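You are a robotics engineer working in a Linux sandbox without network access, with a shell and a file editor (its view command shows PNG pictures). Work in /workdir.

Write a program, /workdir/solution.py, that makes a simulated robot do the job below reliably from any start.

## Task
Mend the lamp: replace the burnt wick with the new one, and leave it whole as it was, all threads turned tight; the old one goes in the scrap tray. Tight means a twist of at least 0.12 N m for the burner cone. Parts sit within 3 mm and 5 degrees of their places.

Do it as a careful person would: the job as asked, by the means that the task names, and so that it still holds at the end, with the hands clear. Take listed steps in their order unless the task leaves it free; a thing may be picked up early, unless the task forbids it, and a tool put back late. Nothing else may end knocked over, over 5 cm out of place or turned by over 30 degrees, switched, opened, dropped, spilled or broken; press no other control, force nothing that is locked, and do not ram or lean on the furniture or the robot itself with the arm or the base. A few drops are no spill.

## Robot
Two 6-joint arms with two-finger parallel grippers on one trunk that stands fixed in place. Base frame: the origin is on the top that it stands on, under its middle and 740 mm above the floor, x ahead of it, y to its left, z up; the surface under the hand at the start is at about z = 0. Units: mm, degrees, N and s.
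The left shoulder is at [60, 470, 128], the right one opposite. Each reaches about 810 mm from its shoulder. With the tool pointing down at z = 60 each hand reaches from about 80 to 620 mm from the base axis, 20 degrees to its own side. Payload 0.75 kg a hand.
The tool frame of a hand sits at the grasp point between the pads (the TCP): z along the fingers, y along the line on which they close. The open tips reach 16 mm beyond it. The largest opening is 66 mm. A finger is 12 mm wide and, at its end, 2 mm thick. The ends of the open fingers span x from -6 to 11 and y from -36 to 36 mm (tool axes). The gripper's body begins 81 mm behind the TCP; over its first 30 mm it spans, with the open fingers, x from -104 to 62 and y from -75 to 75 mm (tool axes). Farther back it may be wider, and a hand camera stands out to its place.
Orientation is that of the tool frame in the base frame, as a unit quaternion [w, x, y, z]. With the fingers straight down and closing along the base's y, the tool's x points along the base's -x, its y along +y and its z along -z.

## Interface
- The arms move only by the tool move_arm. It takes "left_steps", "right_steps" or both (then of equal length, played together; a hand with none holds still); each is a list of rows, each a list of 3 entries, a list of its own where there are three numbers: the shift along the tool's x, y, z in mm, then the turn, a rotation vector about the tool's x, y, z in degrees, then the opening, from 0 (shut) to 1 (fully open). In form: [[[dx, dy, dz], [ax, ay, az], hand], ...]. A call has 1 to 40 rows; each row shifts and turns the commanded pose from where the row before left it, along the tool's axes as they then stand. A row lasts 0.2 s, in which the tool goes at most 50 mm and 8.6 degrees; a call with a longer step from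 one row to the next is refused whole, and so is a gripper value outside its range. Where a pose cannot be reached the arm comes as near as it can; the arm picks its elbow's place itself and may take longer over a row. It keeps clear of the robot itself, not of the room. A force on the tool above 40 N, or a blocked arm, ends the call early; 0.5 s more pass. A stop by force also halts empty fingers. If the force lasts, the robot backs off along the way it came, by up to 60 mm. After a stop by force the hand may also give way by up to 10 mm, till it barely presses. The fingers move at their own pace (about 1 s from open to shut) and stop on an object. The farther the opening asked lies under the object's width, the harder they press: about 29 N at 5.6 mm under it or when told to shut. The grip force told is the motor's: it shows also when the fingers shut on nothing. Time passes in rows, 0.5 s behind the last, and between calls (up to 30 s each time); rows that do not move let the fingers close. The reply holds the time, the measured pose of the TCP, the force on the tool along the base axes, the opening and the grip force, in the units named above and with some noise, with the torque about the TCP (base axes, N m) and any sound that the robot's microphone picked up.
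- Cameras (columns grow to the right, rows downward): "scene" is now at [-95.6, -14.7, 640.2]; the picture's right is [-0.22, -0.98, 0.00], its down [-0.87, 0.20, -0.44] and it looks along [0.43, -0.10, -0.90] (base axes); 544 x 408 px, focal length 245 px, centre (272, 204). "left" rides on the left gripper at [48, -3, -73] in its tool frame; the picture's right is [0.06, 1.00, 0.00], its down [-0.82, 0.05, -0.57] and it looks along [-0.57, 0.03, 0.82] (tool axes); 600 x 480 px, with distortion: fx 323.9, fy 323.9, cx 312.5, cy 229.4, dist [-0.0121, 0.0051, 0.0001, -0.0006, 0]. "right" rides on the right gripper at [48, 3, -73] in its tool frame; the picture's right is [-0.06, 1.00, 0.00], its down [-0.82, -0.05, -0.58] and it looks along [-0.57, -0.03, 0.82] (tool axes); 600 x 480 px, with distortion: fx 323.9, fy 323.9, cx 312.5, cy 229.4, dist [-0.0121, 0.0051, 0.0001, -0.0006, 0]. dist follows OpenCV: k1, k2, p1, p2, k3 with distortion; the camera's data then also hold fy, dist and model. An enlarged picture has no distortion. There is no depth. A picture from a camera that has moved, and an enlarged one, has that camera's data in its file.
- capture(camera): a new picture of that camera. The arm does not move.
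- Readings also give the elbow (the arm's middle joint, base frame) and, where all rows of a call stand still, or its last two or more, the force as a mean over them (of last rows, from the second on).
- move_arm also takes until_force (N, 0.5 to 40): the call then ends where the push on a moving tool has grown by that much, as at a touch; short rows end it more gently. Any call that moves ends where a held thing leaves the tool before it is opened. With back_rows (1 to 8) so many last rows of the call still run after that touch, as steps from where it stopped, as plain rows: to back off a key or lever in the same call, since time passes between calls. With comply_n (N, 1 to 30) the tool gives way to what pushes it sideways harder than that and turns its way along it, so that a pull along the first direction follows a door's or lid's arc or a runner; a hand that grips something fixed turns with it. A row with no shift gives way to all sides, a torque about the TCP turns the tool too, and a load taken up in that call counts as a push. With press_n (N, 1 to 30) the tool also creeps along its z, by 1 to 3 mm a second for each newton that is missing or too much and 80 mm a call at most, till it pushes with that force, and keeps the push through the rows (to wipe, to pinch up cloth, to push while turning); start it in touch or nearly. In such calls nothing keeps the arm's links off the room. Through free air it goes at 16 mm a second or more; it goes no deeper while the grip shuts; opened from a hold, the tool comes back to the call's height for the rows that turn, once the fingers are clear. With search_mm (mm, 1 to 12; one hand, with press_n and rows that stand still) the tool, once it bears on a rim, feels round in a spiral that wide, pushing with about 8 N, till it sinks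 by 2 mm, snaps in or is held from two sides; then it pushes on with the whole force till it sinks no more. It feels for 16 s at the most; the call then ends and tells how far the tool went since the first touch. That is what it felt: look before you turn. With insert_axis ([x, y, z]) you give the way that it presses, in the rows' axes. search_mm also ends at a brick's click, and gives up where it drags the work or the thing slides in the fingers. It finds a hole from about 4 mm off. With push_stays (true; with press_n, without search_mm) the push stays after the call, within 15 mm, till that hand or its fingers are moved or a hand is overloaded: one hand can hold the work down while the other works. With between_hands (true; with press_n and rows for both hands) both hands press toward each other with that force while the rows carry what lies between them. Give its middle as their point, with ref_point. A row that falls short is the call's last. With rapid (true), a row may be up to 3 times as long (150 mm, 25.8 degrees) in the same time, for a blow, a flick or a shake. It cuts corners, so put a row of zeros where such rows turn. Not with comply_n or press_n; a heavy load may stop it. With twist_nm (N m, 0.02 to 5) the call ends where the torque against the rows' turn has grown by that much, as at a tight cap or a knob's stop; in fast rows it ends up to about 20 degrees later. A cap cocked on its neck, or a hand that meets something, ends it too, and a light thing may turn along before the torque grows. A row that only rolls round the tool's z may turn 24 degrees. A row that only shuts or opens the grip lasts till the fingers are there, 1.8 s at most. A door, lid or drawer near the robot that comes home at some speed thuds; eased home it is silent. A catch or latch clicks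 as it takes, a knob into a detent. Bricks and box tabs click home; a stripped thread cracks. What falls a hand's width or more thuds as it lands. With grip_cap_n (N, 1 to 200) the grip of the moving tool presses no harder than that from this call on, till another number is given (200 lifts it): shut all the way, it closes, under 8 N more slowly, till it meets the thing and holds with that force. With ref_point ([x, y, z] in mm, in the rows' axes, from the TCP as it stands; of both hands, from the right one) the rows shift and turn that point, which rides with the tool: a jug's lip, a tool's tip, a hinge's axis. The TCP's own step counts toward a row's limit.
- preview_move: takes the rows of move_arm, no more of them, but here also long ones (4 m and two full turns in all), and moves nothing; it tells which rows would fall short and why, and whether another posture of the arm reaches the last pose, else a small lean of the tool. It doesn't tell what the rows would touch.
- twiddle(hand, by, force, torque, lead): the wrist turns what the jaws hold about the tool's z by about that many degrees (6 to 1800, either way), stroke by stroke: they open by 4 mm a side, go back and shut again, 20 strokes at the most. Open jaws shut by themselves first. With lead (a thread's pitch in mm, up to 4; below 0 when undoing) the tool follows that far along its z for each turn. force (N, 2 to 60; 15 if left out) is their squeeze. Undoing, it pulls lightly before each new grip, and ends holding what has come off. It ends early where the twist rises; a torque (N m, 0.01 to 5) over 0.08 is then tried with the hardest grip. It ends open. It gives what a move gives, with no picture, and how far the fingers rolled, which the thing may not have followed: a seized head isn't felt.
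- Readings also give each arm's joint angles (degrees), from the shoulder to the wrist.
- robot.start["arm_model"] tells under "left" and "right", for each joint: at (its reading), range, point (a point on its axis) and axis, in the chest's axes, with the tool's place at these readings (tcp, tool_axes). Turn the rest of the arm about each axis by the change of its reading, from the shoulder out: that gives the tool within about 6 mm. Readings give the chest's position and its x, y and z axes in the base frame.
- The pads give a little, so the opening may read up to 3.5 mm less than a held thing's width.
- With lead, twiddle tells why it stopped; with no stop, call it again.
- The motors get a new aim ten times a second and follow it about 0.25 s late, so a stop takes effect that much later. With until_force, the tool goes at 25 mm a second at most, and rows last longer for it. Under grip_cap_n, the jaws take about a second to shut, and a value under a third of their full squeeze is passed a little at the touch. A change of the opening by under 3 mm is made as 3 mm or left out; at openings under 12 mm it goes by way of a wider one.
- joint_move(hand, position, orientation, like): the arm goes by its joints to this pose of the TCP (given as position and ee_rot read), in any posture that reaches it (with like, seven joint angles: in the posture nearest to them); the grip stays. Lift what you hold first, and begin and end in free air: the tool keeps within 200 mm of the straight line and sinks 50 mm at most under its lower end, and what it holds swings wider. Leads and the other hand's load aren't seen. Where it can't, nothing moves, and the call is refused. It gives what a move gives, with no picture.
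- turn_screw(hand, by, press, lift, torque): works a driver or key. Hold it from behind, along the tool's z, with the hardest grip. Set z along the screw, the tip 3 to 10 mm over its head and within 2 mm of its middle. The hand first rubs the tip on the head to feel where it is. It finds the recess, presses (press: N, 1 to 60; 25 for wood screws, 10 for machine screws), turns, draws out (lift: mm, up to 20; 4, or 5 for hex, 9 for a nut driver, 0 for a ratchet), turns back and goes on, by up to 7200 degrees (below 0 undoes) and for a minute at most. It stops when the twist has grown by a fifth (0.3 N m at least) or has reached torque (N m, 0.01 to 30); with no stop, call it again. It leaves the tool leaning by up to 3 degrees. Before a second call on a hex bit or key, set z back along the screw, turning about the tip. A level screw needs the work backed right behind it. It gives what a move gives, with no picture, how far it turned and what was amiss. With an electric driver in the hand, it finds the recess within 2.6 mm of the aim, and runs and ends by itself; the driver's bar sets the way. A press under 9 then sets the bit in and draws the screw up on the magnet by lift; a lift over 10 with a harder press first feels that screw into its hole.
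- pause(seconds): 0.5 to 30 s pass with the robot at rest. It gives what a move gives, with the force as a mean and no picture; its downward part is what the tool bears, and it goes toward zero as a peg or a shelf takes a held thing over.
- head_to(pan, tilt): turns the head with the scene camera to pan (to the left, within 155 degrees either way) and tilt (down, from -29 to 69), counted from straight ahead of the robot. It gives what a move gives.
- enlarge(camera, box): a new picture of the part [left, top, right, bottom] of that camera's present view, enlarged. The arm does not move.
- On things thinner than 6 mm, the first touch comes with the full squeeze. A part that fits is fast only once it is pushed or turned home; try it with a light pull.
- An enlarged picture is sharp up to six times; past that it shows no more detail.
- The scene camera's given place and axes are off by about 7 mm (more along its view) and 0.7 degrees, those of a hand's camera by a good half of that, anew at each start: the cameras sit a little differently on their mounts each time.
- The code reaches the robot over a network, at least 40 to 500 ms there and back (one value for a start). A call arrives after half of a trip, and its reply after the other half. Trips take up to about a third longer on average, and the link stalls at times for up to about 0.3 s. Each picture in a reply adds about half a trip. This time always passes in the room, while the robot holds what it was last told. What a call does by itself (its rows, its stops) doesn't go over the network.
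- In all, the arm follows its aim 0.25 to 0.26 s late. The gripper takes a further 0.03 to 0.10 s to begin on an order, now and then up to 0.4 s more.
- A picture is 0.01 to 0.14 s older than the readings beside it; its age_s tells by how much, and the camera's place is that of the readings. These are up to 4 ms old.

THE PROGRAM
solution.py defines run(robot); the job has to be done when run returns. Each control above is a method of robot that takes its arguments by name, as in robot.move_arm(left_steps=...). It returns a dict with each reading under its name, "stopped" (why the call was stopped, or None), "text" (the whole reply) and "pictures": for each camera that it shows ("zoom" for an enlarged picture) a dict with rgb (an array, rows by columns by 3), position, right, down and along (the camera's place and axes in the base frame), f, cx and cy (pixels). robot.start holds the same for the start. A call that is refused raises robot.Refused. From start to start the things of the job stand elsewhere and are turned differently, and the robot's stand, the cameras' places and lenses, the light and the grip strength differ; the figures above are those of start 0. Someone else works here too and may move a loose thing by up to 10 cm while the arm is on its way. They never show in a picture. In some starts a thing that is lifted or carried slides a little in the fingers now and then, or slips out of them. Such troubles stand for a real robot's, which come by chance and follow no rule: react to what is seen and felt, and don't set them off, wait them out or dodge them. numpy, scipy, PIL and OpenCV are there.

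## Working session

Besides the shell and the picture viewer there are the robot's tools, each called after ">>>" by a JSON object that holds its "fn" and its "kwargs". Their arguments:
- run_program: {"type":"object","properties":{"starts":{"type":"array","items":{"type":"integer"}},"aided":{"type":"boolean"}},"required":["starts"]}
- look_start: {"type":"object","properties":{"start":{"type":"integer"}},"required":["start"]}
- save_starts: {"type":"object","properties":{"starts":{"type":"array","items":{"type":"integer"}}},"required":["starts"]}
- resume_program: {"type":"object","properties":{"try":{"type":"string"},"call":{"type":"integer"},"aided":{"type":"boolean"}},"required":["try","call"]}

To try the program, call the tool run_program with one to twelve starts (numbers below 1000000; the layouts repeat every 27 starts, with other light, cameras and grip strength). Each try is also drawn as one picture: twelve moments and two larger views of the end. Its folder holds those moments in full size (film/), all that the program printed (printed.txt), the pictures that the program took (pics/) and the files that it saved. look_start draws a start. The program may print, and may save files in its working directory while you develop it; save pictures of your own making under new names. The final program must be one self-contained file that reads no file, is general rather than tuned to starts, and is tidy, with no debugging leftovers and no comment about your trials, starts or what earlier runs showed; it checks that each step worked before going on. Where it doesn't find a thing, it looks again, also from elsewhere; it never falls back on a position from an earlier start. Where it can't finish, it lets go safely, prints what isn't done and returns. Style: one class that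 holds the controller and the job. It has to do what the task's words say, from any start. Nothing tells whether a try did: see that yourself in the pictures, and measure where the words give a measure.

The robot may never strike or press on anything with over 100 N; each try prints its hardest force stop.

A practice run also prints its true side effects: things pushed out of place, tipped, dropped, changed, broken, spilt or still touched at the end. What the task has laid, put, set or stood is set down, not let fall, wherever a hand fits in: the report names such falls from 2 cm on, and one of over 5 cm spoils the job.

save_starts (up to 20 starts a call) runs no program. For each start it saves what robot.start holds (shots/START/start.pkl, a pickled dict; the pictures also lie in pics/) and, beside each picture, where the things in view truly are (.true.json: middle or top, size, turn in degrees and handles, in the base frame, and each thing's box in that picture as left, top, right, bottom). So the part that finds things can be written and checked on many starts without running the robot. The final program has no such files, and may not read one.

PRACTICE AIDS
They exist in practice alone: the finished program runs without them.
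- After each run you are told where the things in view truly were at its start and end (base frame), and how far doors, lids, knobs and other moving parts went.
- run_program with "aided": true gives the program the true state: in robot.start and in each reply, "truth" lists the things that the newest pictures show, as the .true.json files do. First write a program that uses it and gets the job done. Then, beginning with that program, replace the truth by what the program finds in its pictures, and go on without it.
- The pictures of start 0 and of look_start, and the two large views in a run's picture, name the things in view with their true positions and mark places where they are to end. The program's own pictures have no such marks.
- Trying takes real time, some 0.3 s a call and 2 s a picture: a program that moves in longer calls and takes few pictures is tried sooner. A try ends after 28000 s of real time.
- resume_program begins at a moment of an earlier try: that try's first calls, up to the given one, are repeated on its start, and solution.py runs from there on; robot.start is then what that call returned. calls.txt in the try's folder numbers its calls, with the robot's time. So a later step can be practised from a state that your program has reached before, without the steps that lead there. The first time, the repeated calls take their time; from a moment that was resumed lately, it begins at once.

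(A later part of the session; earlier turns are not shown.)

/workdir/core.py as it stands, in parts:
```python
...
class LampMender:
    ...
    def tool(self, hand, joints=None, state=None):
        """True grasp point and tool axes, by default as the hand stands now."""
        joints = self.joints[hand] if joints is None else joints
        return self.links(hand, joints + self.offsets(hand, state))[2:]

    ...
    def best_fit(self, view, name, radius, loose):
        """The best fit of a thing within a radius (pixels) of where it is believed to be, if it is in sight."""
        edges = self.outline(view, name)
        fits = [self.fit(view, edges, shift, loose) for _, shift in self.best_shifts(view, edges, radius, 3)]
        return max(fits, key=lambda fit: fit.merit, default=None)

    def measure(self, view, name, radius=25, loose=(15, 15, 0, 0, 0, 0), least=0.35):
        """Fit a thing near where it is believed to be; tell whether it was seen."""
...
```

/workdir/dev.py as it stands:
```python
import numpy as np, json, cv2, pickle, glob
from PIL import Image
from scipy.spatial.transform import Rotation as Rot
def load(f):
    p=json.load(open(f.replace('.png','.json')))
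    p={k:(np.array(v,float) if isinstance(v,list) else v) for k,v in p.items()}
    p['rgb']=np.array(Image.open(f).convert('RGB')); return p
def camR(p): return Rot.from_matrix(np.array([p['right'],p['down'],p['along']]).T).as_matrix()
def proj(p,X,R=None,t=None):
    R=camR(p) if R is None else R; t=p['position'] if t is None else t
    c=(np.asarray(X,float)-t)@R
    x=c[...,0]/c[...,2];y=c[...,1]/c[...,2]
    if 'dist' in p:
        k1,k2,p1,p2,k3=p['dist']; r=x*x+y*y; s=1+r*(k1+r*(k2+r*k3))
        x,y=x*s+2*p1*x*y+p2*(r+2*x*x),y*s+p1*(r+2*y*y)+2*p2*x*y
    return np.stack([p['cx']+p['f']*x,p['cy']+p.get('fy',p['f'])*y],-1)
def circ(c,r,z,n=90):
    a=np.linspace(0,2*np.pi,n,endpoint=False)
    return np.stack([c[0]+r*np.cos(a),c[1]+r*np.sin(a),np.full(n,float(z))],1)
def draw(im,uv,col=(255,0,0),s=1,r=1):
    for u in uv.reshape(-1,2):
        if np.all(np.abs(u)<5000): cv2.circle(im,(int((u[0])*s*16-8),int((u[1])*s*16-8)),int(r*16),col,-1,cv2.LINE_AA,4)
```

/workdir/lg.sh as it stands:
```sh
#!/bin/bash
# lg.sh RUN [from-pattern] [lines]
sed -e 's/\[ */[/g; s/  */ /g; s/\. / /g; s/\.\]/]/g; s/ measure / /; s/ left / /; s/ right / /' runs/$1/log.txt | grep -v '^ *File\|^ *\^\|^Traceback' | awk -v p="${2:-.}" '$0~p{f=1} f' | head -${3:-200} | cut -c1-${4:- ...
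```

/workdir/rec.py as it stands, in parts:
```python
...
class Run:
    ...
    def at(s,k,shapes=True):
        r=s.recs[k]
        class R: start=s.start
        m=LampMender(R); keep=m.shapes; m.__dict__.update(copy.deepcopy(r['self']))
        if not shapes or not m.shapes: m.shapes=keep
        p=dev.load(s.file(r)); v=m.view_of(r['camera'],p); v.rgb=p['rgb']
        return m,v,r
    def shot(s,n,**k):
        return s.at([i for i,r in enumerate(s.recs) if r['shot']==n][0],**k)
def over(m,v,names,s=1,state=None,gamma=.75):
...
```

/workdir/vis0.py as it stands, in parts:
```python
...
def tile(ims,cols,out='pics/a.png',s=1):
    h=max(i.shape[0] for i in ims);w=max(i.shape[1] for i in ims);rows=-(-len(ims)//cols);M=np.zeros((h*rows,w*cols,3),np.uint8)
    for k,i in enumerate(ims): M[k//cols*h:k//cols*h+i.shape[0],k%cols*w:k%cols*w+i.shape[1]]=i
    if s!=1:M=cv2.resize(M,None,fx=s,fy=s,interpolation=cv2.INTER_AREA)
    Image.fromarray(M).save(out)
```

```bash
cd /workdir && ./lg.sh 016_start2 'cone table' 40 200; echo; ./lg.sh 016_start5 'cone table' 40 200; cat rec.py
```

```text
===== c66 t122 cone table
 grasp 0.0 z [0.0, -0.0, -1.0] hover 43 lift 52
 c69 t133 travel tcp [108.2 135.6 186.9] err [1 0 1.9] F [-0.1, -1.5, 5.6] Tz 0.01 w 65.9 q [-82 -4 104 1 80 150]
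 c70 t133 shot 17 rec 61 lamp ok m0.54 q0.54 s1 [105.3 136.2 0 ] d[-1.9 0.5 0 ] true [104 139] z0 tilt 0 yaw -147.0
 c71 t134 move*1 tcp [104.4 135.9 183.2] err [-0.8 -0.3 -1.8] F [2.6, -13.5, 2.7] Tz -0.05 w 65.9 q [-83 -4 105 0 80 150]
 c72 t134 shot 18 rec 63 lamp ok m0.54 q0.55 s0 [105.3 136.1 0 ] d[-0 -0.1 0 ] true [104 139] z0 tilt 0 yaw -147.0
 c75 t139 move*2 tcp [104.7 136.1 141.3] err [-0.6 -0 -0.7] F [0.4, 1.1, 3.8] Tz 0.01 w 58.3 q [-83 -2 111 0 72 150]
 c76 t139 shot 19 rec 65 lamp ok m0.40 q0.40 s1 [105.3 136 0 ] d[0 -0.1 -0 ] true [104 139] z0 tilt 0 yaw -147.0
 c77 t141 squeeze 33.1 tcp [105.3 137.1 140.5] F [1.7, -4.0, 9.8] Tz 0.03 w 52.6 q [-83 -2 111 0 72 150]
 m.mend()
 ~~~~~~^^
 self.bring(name, place)
 ~~~~~~~~~~^^^^^^^^^^^^^
 self.checkpoint('%s>%s' % (name.replace(' ', ''), place)); say('=====', self.stamp(), name, place); return super().bring(name, place)
 ~~~~~~~~~~~~~^^^^^^^^^^^^^
 hand = self.pick(name, self.best_grasp(name, wanted, place))
 say(' grasp', g.hand, '%.1f' % g.cost, 'z', g.axes[:, 2].round(2).tolist(), 'hover %.0f lift %.0f' % (g.hover, g.lift)); return super().pick(name, g)
 ~~~~~~~~~~~~^^^^^^^^^
 self.unscrew(grasp)
 ~~~~~~~~~~~~^^^^^^^
 self.close_on("cone", grasp)
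 ~~~~~~~~~~~~~^^^^^^^^^^^^^^^
 self.squeeze(hand, name)
 ~~~~~~~~~~~~^^^^^^^^^^^^
 try: super().squeeze(hand, name)
 ~~~~~~~~~~~~~~~^^^^^^^^^^^^
 raise LookupError(f"the fingers have missed the {name}")
LookupError: the fingers have missed the cone


===== c66 t141 cone table
 grasp 0.1 z [-0.0, -0.0, -1.0] hover 43 lift 52
 c69 t153 travel tcp [72.2 193 185.4] err [0.3 1.3 0.4] F [-0.6, -1.4, 4.8] Tz -0.05 w 65.9 q [-86 -15 116 -4 78 150]
 c70 t153 shot 17 rec 61 lamp ok m0.55 q0.55 s2 [71.5 190.2 -0 ] d[-0.4 -1.6 -0 ] true [76 189] z0 tilt 0 yaw -109.0
 c71 t155 move*1 tcp [70.9 190.3 184.5] err [-0.6 0.2 -0.5] F [-1.4, 10.0, -5.3] Tz 0.05 w 65.9 q [-85 -14 115 -6 78 149]
 c72 t155 shot 18 rec 63 lamp ok m0.55 q0.55 s0 [71.5 190.3 -0 ] d[0 0.1 0 ] true [76 189] z0 tilt 0 yaw -109.0
 c75 t162 move*2 tcp [71.2 190.3 142.3] err [-0.3 0 0.3] F [0.6, 4.7, -0.7] Tz -0.05 w 57.9 q [-85 -12 122 -6 70 150]
 c76 t162 shot 19 rec 65 lamp ok m0.42 q0.42 s1 [71.4 190.2 -0 ] d[-0 -0.1 -0 ] true [76 189] z0 tilt 0 yaw -109.0
 c77 t164 squeeze 23.9 tcp [71.5 191.1 141.6] F [-1.9, 8.4, 0.2] Tz 0.06 w 51.8 q [-85 -12 122 -6 70 150]
 m.mend()
 ~~~~~~^^
 self.bring(name, place)
 ~~~~~~~~~~^^^^^^^^^^^^^
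 self.checkpoint('%s>%s' % (name.replace(' ', ''), place)); say('=====', self.stamp(), name, place); return super().bring(name, place)
 ~~~~~~~~~~~~~^^^^^^^^^^^^^
 hand = self.pick(name, self.best_grasp(name, wanted, place))
 say(' grasp', g.hand, '%.1f' % g.cost, 'z', g.axes[:, 2].round(2).tolist(), 'hover %.0f lift %.0f' % (g.hover, g.lift)); return super().pick(name, g)
 ~~~~~~~~~~~~^^^^^^^^^
 self.unscrew(grasp)
 ~~~~~~~~~~~~^^^^^^^
 self.close_on("cone", grasp)
 ~~~~~~~~~~~~~^^^^^^^^^^^^^^^
 self.squeeze(hand, name)
 ~~~~~~~~~~~~^^^^^^^^^^^^
 try: super().squeeze(hand, name)
 ~~~~~~~~~~~~~~~^^^^^^^^^^^^
 raise LookupError(f"the fingers have missed the {name}")
LookupError: the fingers have missed the cone

from core import *
import dev,pickle,glob,copy
from vis0 import tile
np.set_printoptions(precision=2,suppress=True,linewidth=190)
class Run:
    def __init__(s,name):
        s.d='runs/'+name; s.L=pickle.load(open(s.d+'/log.pkl','rb')); s.recs=s.L['records']
        fs=sorted(glob.glob(s.d+'/pics/*.png')); first=[f for f in fs if '/000_' in f]; s.first=first; n=sum(bool(x[2].get('pictures')) for x in s.L['log'][1:]); s.fs=[None]+[f for f in fs if f not in first][-n:]
        s.start=pickle.load(open('shots/0/start.pkl','rb'))
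    def file(s,r):
        return s.fs[r['shot']] if r['shot'] else s.d+'/pics/000_%s.png'%r['camera']
    def at(s,k,shapes=True):
        r=s.recs[k]
        class R: start=s.start
        m=LampMender(R); keep=m.shapes; m.__dict__.update(copy.deepcopy(r['self']))
        if not shapes or not m.shapes: m.shapes=keep
        p=dev.load(s.file(r)); v=m.view_of(r['camera'],p); v.rgb=p['rgb']
        return m,v,r
    def shot(s,n,**k):
        return s.at([i for i,r in enumerate(s.recs) if r['shot']==n][0],**k)
def over(m,v,names,s=1,state=None,gamma=.75):
    im=(255*(v.rgb/255.)**gamma).astype(np.uint8)
    if s!=1: im=cv2.resize(im,None,fx=s,fy=s,interpolation=cv2.INTER_CUBIC)
    for n in names:
        e=m.outline(v,n)
        if not len(e.points): continue
        uv=m.project(v,n,e.points,state)+.5; g=e.steps.any(1); dev.draw(im,uv[g],s=s,r=.8); dev.draw(im,uv[~g],(0,255,0),s=s,r=.8)
    return im
```

```bash
cd /workdir && cat > /tmp/v1.py <<'E'
import sys; sys.path.insert(0,'/workdir')
from rec import *
ims=[]
for n,k in (('016_start2',63),('016_start2',65),('016_start5',63),('016_start5',65)):
    r=Run(n); m,v,rr=r.at(k)
    ims.append(over(m,v,['lamp','fingers']))
tile(ims,2)
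E
python3 /tmp/v1.py; sed -n 1,200p vis0.py | grep -n "def tile" -A8; cat shots/2/pics/000_scene.true.json | head -80
```

```text
103:def tile(ims,cols,out='pics/a.png',s=1):
104-    h=max(i.shape[0] for i in ims);w=max(i.shape[1] for i in ims);rows=-(-len(ims)//cols);M=np.zeros((h*rows,w*cols,3),np.uint8)
105-    for k,i in enumerate(ims): M[k//cols*h:k//cols*h+i.shape[0],k%cols*w:k%cols*w+i.shape[1]]=i
106-    if s!=1:M=cv2.resize(M,None,fx=s,fy=s,interpolation=cv2.INTER_AREA)
107-    Image.fromarray(M).save(out)
{"time_s": 0.0, "things": [{"name": "blue lamp base", "centre": [104.0, 139.0, 67.0], "size": [114.0, 114.0, 134.0], "yaw": -147.0, "tilt": 0, "foot_top_z": [0.0, 134.0], "box": [171, 197, 225, 246]}, {"name": "new wick", "centre": [262.0, -55.0, 26.0], "size": [17.0, 17.0, 52.0], "yaw": 27.0, "tilt": 0, "foot_top_z": [0.0, 52.0], "box": [254, 165, 259, 175]}, {"name": "glass chimney", "centre": [104.0, 139.0, 175.0], "size": [58.0, 58.0, 125.0], "yaw": -147.0, "tilt": 0, "foot_top_z": [112.0, 237.0], "box": [166, 194, 192, 217]}, {"name": "lamp shade", "centre": [104.0, 139.0, 165.0], "size": [104.0, 104.0, 76.0], "yaw": -147.0, "tilt": 0, "foot_top_z": [127.0, 203.0], "box": [168, 195, 214, 237]}, {"name": "scrap tray", "top": [40.0, -208.0, 4.0], "size": [124.0, 94.0], "yaw": -119.0}, {"name": "leaflet", "centre": [454.0, 420.0, 133.0], "size": [420.0, 193.0, 265.0], "yaw": -97.0, "tilt": 0, "foot_top_z": [0.0, 265.0], "box": [0, 72, 179, 187]}]}
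```

View /workdir/pics/a.png

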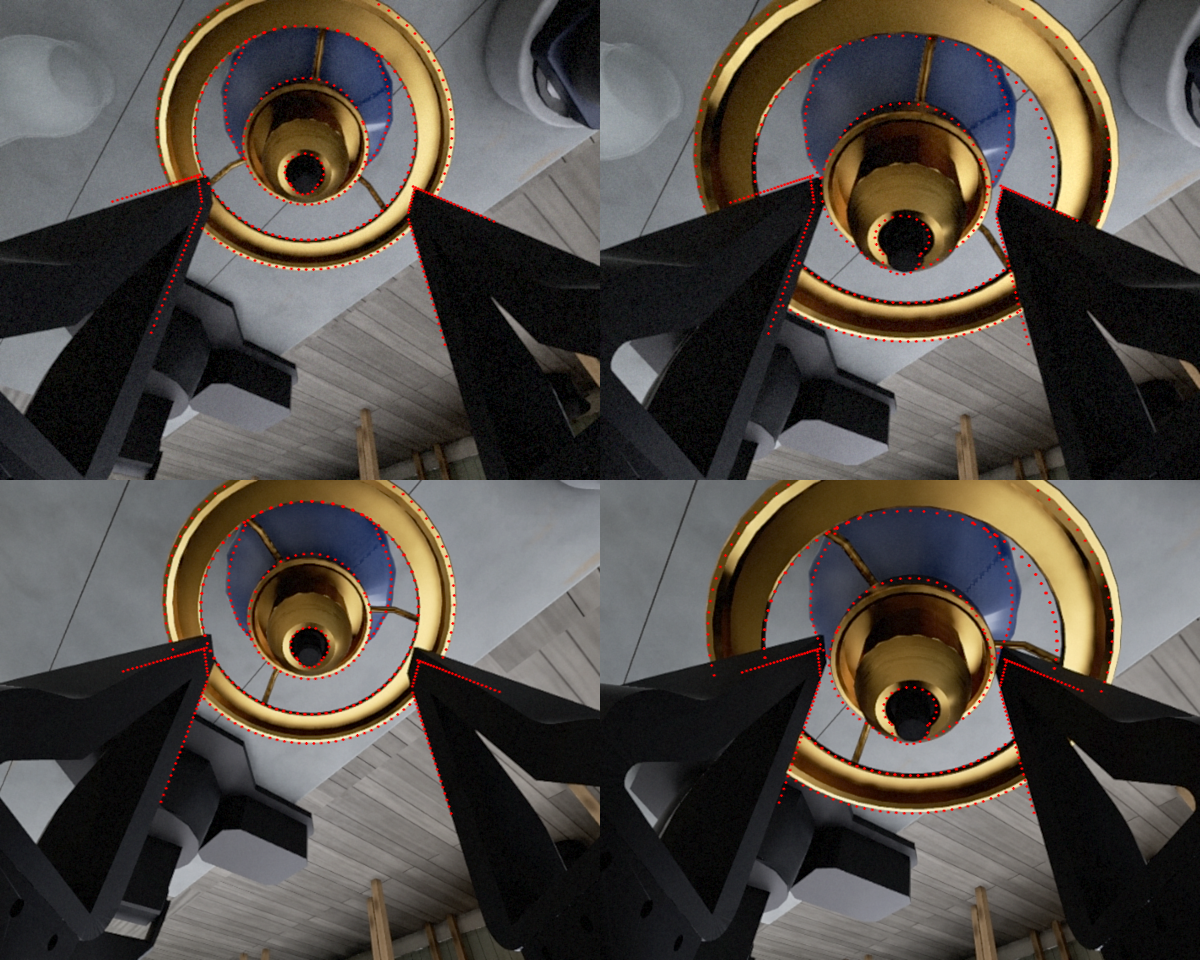

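```bash
cd /workdir && for s in 0 2 5 6 9 14; do ./lg.sh 016_start$s 'fingers' 2 200; done; cat > /tmp/v1.py <<'E'
import sys; sys.path.insert(0,'/workdir')
from rec import *
for n in ('016_start2','016_start5','016_start6','016_start14'):
    r=Run(n)
    for k,rr in enumerate(r.recs):
        if rr['what']!='measure' or rr['args'][0]!='lamp' or rr['camera']=='scene' or rr['shot']<6: continue
        m,v,rr=r.at(k)
        h=v.camera
        out=[]
        z0=m.state[m.slot['lamp']][2]
        f0=m.best_fit(v,'lamp',12,(15,15,0,0,0,0))
        for dz in (-4,0,4,8):
            m.state[m.slot['lamp'][2]]=z0+dz
            f=m.best_fit(v,'lamp',25,(15,15,8,0,0,0))
            out.append('%.2f z%.1f'%(f.quality,f.state[m.slot['lamp']][2]) if f else '-')
        sd=np.sqrt(np.diag(m.covariance))[m.slot[h]]
        print(n,rr['shot'],'z %.0f'%m.tool(h,v.joints)[0][2],'q0 %.2f'%(f0.quality if f0 else 0),out, m.state[m.slot[h]].round(1).tolist())
E
python3 /tmp/v1.py
```

```text
 c0 t0 shot 0 rec 1 fingers ok m0.65 q0.67 s4 
 c0 t0 shot 0 rec 3 fingers ok m0.79 q0.81 s4 
 c0 t0 shot 0 rec 1 fingers ok m0.40 q0.41 s4 
 c0 t0 shot 0 rec 3 fingers ok m0.48 q0.48 s3 
 c0 t0 shot 0 rec 1 fingers ok m0.43 q0.43 s2 
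 c0 t0 shot 0 rec 3 fingers ok m0.78 q0.79 s3 
 c0 t0 shot 0 rec 1 fingers ok m0.42 q0.43 s5 
 c0 t0 shot 0 rec 3 fingers ok m0.80 q0.81 s3 
 c0 t0 shot 0 rec 1 fingers ok m0.69 q0.70 s2 
 c0 t0 shot 0 rec 3 fingers ok m0.80 q0.80 s0 
 c0 t0 shot 0 rec 1 fingers ok m0.79 q0.82 s10 
 c0 t0 shot 0 rec 3 fingers ok m0.50 q0.51 s3 
016_start2 7 z 269 q0 0.59 ['0.56 z1.4', '0.58 z1.8', '0.56 z2.0', '0.58 z1.9'] [0.6, -0.1, -1.5, -1.1, 1.1, -0.7, 4.7, 2.1, 1.7, -0.0, 0.1, 0.2]
016_start2 8 z 271 q0 0.58 ['0.58 z0.5', '0.56 z0.5', '0.58 z0.5', '0.56 z0.6'] [0.1, 0.3, -1.4, -0.8, 1.2, -1.0, 4.7, 2.3, 1.8, 0.1, 0.0, 0.2]
016_start2 9 z 207 q0 0.42 ['0.40 z-0.6', '0.41 z0.2', '0.19 z4.4', '0.17 z7.1'] [0.1, 0.3, -1.4, -0.7, 1.2, -1.0, 4.7, 2.3, 1.8, 0.1, 0.0, 0.2]
016_start2 12 z 276 q0 0.51 ['0.57 z-2.7', '0.56 z-2.5', '0.57 z-2.4', '0.56 z-2.6'] [-0.1, 0.4, -1.3, -0.4, 0.8, -1.1, 4.6, 2.7, 1.5, 0.4, 0.2, 0.2]
016_start2 13 z 269 q0 0.51 ['0.53 z-1.2', '0.56 z-1.3', '0.55 z-1.1', '0.54 z-1.1'] [-0.2, 0.3, -1.5, -0.4, 1.1, -1.1, 4.7, 2.6, 1.5, 0.4, 0.2, 0.2]
016_start2 14 z 228 q0 0.48 ['0.50 z-0.8', '0.49 z-0.6', '0.49 z-0.9', '0.30 z5.3'] [-0.2, 0.3, -1.6, -0.3, 1.2, -1.1, 4.7, 2.6, 1.5, 0.4, 0.2, 0.2]
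016_start2 17 z 187 q0 0.53 ['0.55 z-0.3', '0.54 z0.3', '0.33 z3.0', '0.27 z6.0'] [-0.0, 0.3, -1.9, -0.7, 1.3, -1.0, 4.8, 2.5, 1.4, 0.4, 0.1, 0.2]
016_start2 18 z 183 q0 0.55 ['0.55 z0.2', '0.55 z0.3', '0.56 z0.2', '0.47 z1.8'] [0.6, 0.4, -2.0, -0.6, 1.0, -1.0, 4.8, 2.4, 1.2, 0.3, 0.2, 0.1]
016_start2 19 z 141 q0 0.40 ['0.27 z-0.7', '0.39 z0.8', '0.46 z1.3', '0.29 z2.0'] [0.7, 0.3, -2.0, -0.5, 0.9, -0.9, 4.8, 2.4, 1.2, 0.3, 0.2, 0.1]
016_start5 7 z 270 q0 0.58 ['0.57 z1.8', '0.58 z1.8', '0.58 z2.1', '0.57 z2.3'] [-2.0, 0.7, -2.2, 5.4, 2.1, -3.0, 3.1, 0.2, -0.4, 0.1, 0.3, -0.1]
016_start5 8 z 270 q0 0.58 ['0.59 z-0.2', '0.57 z-0.1', '0.58 z-0.2', '0.58 z0.0'] [-2.3, 0.7, -1.7, 5.6, 2.0, -3.3, 3.2, 0.2, -0.4, 0.1, 0.2, -0.1]
016_start5 9 z 206 q0 0.40 ['0.44 z-1.7', '0.45 z-1.4', '0.19 z3.5', '0.15 z9.0'] [-2.3, 0.7, -1.7, 5.6, 2.0, -3.3, 3.2, 0.2, -0.4, 0.1, 0.3, -0.1]
016_start5 12 z 272 q0 0.51 ['0.57 z-3.1', '0.56 z-2.5', '0.55 z-2.2', '0.53 z-2.2'] [-2.3, 0.5, -1.5, 5.8, 1.8, -3.3, 3.2, 0.1, -1.0, 0.1, 0.4, -0.1]
016_start5 13 z 270 q0 0.50 ['0.56 z-2.8', '0.55 z-1.3', '0.54 z-1.2', '0.54 z-1.2'] [-2.4, 0.5, -1.7, 5.7, 2.1, -3.3, 3.3, 0.1, -1.0, 0.1, 0.3, -0.1]
016_start5 14 z 229 q0 0.51 ['0.46 z-3.2', '0.51 z-0.4', '0.48 z-0.1', '0.43 z1.4'] [-2.4, 0.4, -1.7, 5.7, 2.1, -3.3, 3.3, 0.1, -0.9, 0.1, 0.3, -0.1]
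016_start5 17 z 186 q0 0.52 ['0.32 z-2.4', '0.55 z0.6', '0.56 z0.8', '0.56 z0.8'] [-2.4, 0.1, -1.9, 5.5, 2.0, -3.2, 3.2, 0.0, -1.1, 0.0, 0.4, -0.2]
016_start5 18 z 185 q0 0.56 ['0.55 z-0.5', '0.56 z-0.4', '0.57 z-0.3', '0.46 z1.1'] [-2.2, 0.0, -1.6, 5.5, 2.3, -3.2, 3.2, -0.0, -0.9, 0.0, 0.3, -0.2]
016_start5 19 z 142 q0 0.41 ['0.24 z-1.3', '0.43 z0.4', '0.42 z1.2', '0.42 z1.5'] [-2.3, 0.1, -1.7, 5.5, 2.4, -3.2, 3.2, 0.0, -0.9, 0.0, 0.3, -0.2]
016_start6 7 z 261 q0 0.50 ['0.50 z-1.0', '0.48 z-0.4', '0.51 z-0.1', '0.48 z0.6'] [0.0, -0.0, 0.1, -0.9, -0.2, 0.2, -1.4, 1.1, -0.8, -0.4, -0.0, -0.1]
016_start6 8 z 271 q0 0.53 ['0.55 z-0.4', '0.53 z-0.3', '0.52 z-0.1', '0.53 z-0.0'] [-0.1, 0.2, -0.1, -0.9, -0.2, 0.1, -1.6, 1.2, -0.7, -0.4, -0.0, -0.1]
016_start6 9 z 206 q0 0.40 ['0.43 z-1.0', '0.33 z-0.8', '0.25 z4.6', '0.24 z4.4'] [-0.1, 0.2, -0.2, -0.9, -0.0, 0.1, -1.6, 1.2, -0.6, -0.4, 0.0, -0.1]
016_start6 12 z 271 q0 0.53 ['0.54 z-3.6', '0.53 z-2.9', '0.55 z-2.8', '0.54 z-2.6'] [-0.1, 0.2, 0.2, -0.8, -0.4, 0.1, -1.6, 1.2, -0.8, -0.3, 0.1, -0.1]
016_start6 13 z 270 q0 0.52 ['0.53 z-0.7', '0.52 z-0.5', '0.54 z-0.4', '0.53 z-0.3'] [-0.2, -0.1, 0.1, -0.6, -0.1, 0.1, -1.6, 1.2, -0.8, -0.3, 0.1, -0.1]
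016_start6 14 z 229 q0 0.46 ['0.44 z-2.6', '0.45 z-0.2', '0.43 z0.3', '0.27 z2.7'] [-0.2, -0.2, 0.1, -0.6, -0.1, 0.1, -1.7, 1.2, -0.8, -0.3, 0.1, -0.1]
016_start6 17 z 186 q0 0.58 ['0.57 z0.4', '0.58 z0.6', '0.59 z1.0', '0.49 z1.5'] [-0.2, -0.1, -0.2, -0.6, 0.0, 0.0, -1.6, 1.3, -0.8, -0.3, 0.1, -0.1]
016_start6 18 z 186 q0 0.58 ['0.58 z-0.2', '0.58 z-0.1', '0.58 z-0.1', '0.58 z-0.1'] [-0.2, -0.2, -0.3, -0.5, -0.1, -0.0, -1.6, 1.3, -0.9, -0.3, 0.1, -0.1]
016_start6 19 z 142 q0 0.33 ['0.21 z-1.0', '0.46 z1.7', '0.46 z2.0', '0.38 z1.5'] [-0.3, -0.2, -0.2, -0.5, -0.2, -0.0, -1.6, 1.3, -0.9, -0.3, 0.1, -0.1]
016_start6 22 z 144 q0 0.33 ['0.23 z-0.2', '0.36 z1.4', '0.44 z1.5', '0.40 z4.3'] [-0.3, -0.2, -0.2, -0.5, -0.2, -0.0, -1.6, 1.3, -0.9, -0.3, 0.1, -0.1]
016_start6 24 z 151 q0 0.39 ['0.45 z2.2', '0.46 z2.1', '0.36 z4.3', '0.19 z6.0'] [-0.3, -0.2, -0.2, -0.5, -0.2, -0.0, -1.6, 1.3, -0.9, -0.3, 0.1, -0.1]
016_start6 28 z 190 q0 0.55 ['0.54 z-5.9', '0.54 z-3.9', '0.53 z-1.0', '0.53 z-1.8'] [-0.2, -0.0, -0.2, -0.7, -0.3, 0.1, -1.6, 1.5, -1.0, -0.2, 0.1, -0.0]
016_start6 29 z 185 q0 0.55 ['0.55 z0.3', '0.56 z0.4', '0.55 z0.4', '0.52 z1.1'] [-0.3, -0.1, -0.3, -0.8, -0.3, 0.1, -1.6, 1.5, -1.0, -0.2, 0.1, -0.0]
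016_start6 30 z 145 q0 0.38 ['0.28 z-0.7', '0.38 z0.1', '0.41 z1.5', '0.36 z1.3'] [-0.3, -0.1, -0.3, -0.8, -0.2, 0.1, -1.7, 1.5, -1.0, -0.2, 0.2, -0.0]
016_start14 7 z 264 q0 0.54 ['0.57 z-0.0', '0.54 z0.3', '0.54 z0.4', '0.56 z0.5'] [-0.4, -0.1, 0.1, 1.1, 0.6, -1.7, -2.4, 5.9, -0.8, -0.5, -0.0, -0.2]
016_start14 8 z 270 q0 0.58 ['0.57 z-0.2', '0.56 z0.2', '0.57 z0.4', '0.57 z-0.0'] [-0.4, 0.1, 0.2, 1.1, 0.7, -1.7, -2.4, 5.9, -0.8, -0.5, -0.0, -0.2]
016_start14 9 z 206 q0 0.34 ['0.47 z-1.6', '0.41 z-1.1', '0.19 z3.5', '0.16 z8.3'] [-0.4, 0.1, 0.2, 1.1, 0.7, -1.7, -2.4, 5.9, -0.8, -0.5, -0.1, -0.2]
016_start14 12 z 272 q0 0.49 ['0.55 z-3.6', '0.53 z-3.5', '0.53 z-3.3', '0.51 z-2.8'] [-0.4, 0.3, 0.0, 1.1, 0.7, -1.6, -2.5, 5.8, -0.6, -0.6, 0.0, -0.2]
016_start14 13 z 270 q0 0.49 ['0.51 z-1.3', '0.50 z-2.0', '0.51 z-1.2', '0.50 z-1.0'] [-0.5, 0.2, -0.1, 1.3, 1.0, -1.6, -2.5, 5.8, -0.6, -0.6, 0.0, -0.2]
016_start14 14 z 228 q0 0.48 ['0.47 z0.2', '0.47 z0.4', '0.46 z0.4', '0.36 z1.7'] [-0.4, 0.1, -0.2, 1.3, 1.1, -1.6, -2.5, 5.8, -0.6, -0.6, 0.0, -0.2]
016_start14 17 z 184 q0 0.56 ['0.55 z0.9', '0.57 z1.4', '0.57 z1.4', '0.56 z0.7'] [-0.3, 0.2, -0.6, 0.9, 0.9, -1.5, -2.6, 5.6, -0.6, -0.7, 0.1, -0.2]
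016_start14 18 z 184 q0 0.58 ['0.56 z-0.1', '0.58 z0.1', '0.58 z0.2', '0.49 z1.4'] [-0.4, 0.0, -0.3, 1.4, 0.7, -1.7, -2.8, 5.9, -0.6, -0.5, 0.2, -0.2]
016_start14 19 z 141 q0 0.31 ['0.27 z-0.0', '0.44 z1.1', '0.43 z1.7', '0.28 z2.3'] [-0.5, -0.0, -0.3, 1.6, 0.6, -1.7, -2.9, 6.0, -0.6, -0.5, 0.3, -0.2]
016_start14 22 z 144 q0 0.40 ['0.31 z-0.0', '0.36 z1.8', '0.30 z3.0', '0.19 z5.2'] [-0.5, -0.0, -0.3, 1.6, 0.6, -1.7, -2.9, 6.0, -0.6, -0.5, 0.3, -0.2]
016_start14 24 z 147 q0 0.44 ['0.25 z-1.1', '0.45 z0.6', '0.39 z0.9', '0.28 z4.1'] [-0.5, 0.1, -0.2, 1.5, 0.5, -1.7, -2.9, 6.0, -0.6, -0.5, 0.3, -0.2]
016_start14 28 z 190 q0 0.53 ['0.54 z-2.5', '0.54 z-2.4', '0.54 z-1.9', '0.48 z0.4'] [-0.2, 0.1, -0.1, 1.5, 0.3, -1.6, -2.8, 6.1, -0.8, -0.5, 0.3, -0.1]
016_start14 29 z 184 q0 0.54 ['0.55 z-0.7', '0.54 z-0.5', '0.54 z-0.6', '0.55 z-0.6'] [-0.5, 0.1, -0.2, 1.7, 0.6, -1.5, -2.8, 6.0, -0.9, -0.5, 0.3, -0.2]
016_start14 30 z 144 q0 0.33 ['0.31 z0.1', '0.39 z1.0', '0.42 z1.3', '0.28 z1.7'] [-0.5, 0.2, -0.3, 1.8, 0.7, -1.5, -2.8, 5.9, -0.9, -0.5, 0.3, -0.2]
```

```bash
cd /workdir && cat > /tmp/v1.py <<'E'
import sys; sys.path.insert(0,'/workdir')
from rec import *
ims=[]
for n,k in (('016_start5',19),('016_start14',19)):
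    r=Run(n); m,v,rr=r.shot(k)
    m.state[m.slot['lamp'][2]]=4
    f=m.best_fit(v,'lamp',25,(15,15,8,0,0,0)); m.state=f.state
    ims.append(over(m,v,['lamp'],s=3)[:1080,240:1650])
tile(ims,1)
E
python3 /tmp/v1.py
```

```text
(no output)
```

View /workdir/pics/a.png

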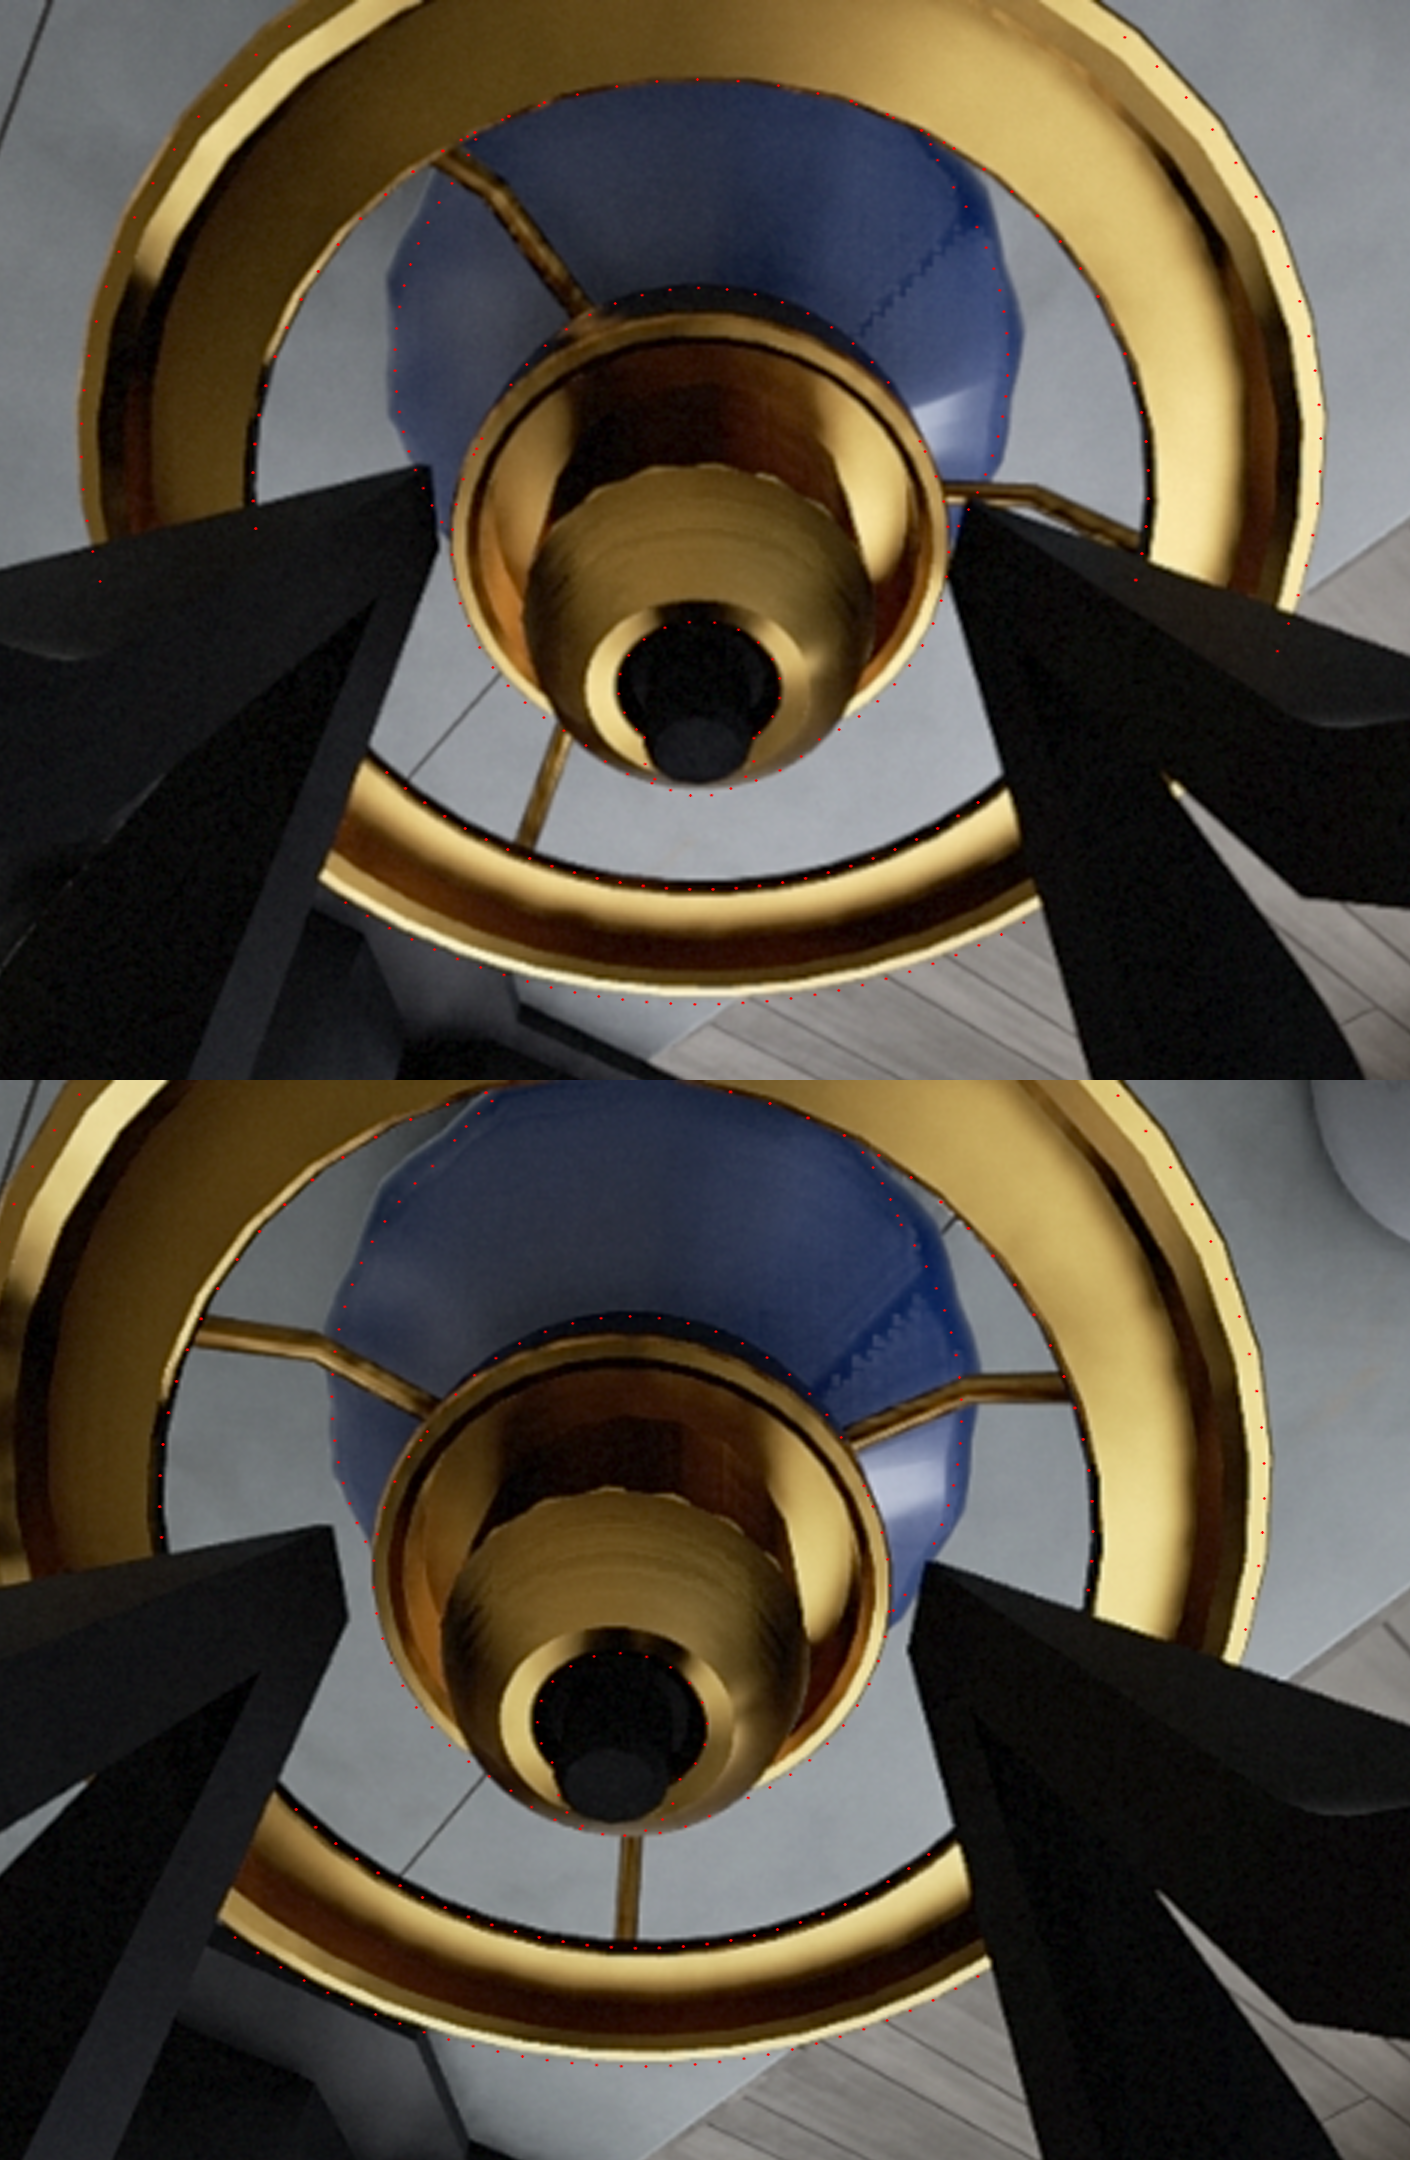

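```bash
cd /workdir && cat > /tmp/v1.py <<'E'
import sys; sys.path.insert(0,'/workdir')
from rec import *
ims=[]
for n,k in (('016_start2',1),('016_start2',3),('016_start5',1),('016_start6',1),('016_start14',3),('016_start9',1)):
    r=Run(n); m,v,rr=r.at(k)
    m.measure(v,'fingers',30)
    ims.append(over(m,v,['fingers'],gamma=.5)[100:420])
tile(ims,2)
E
python3 /tmp/v1.py
```

```text
(no output)
```

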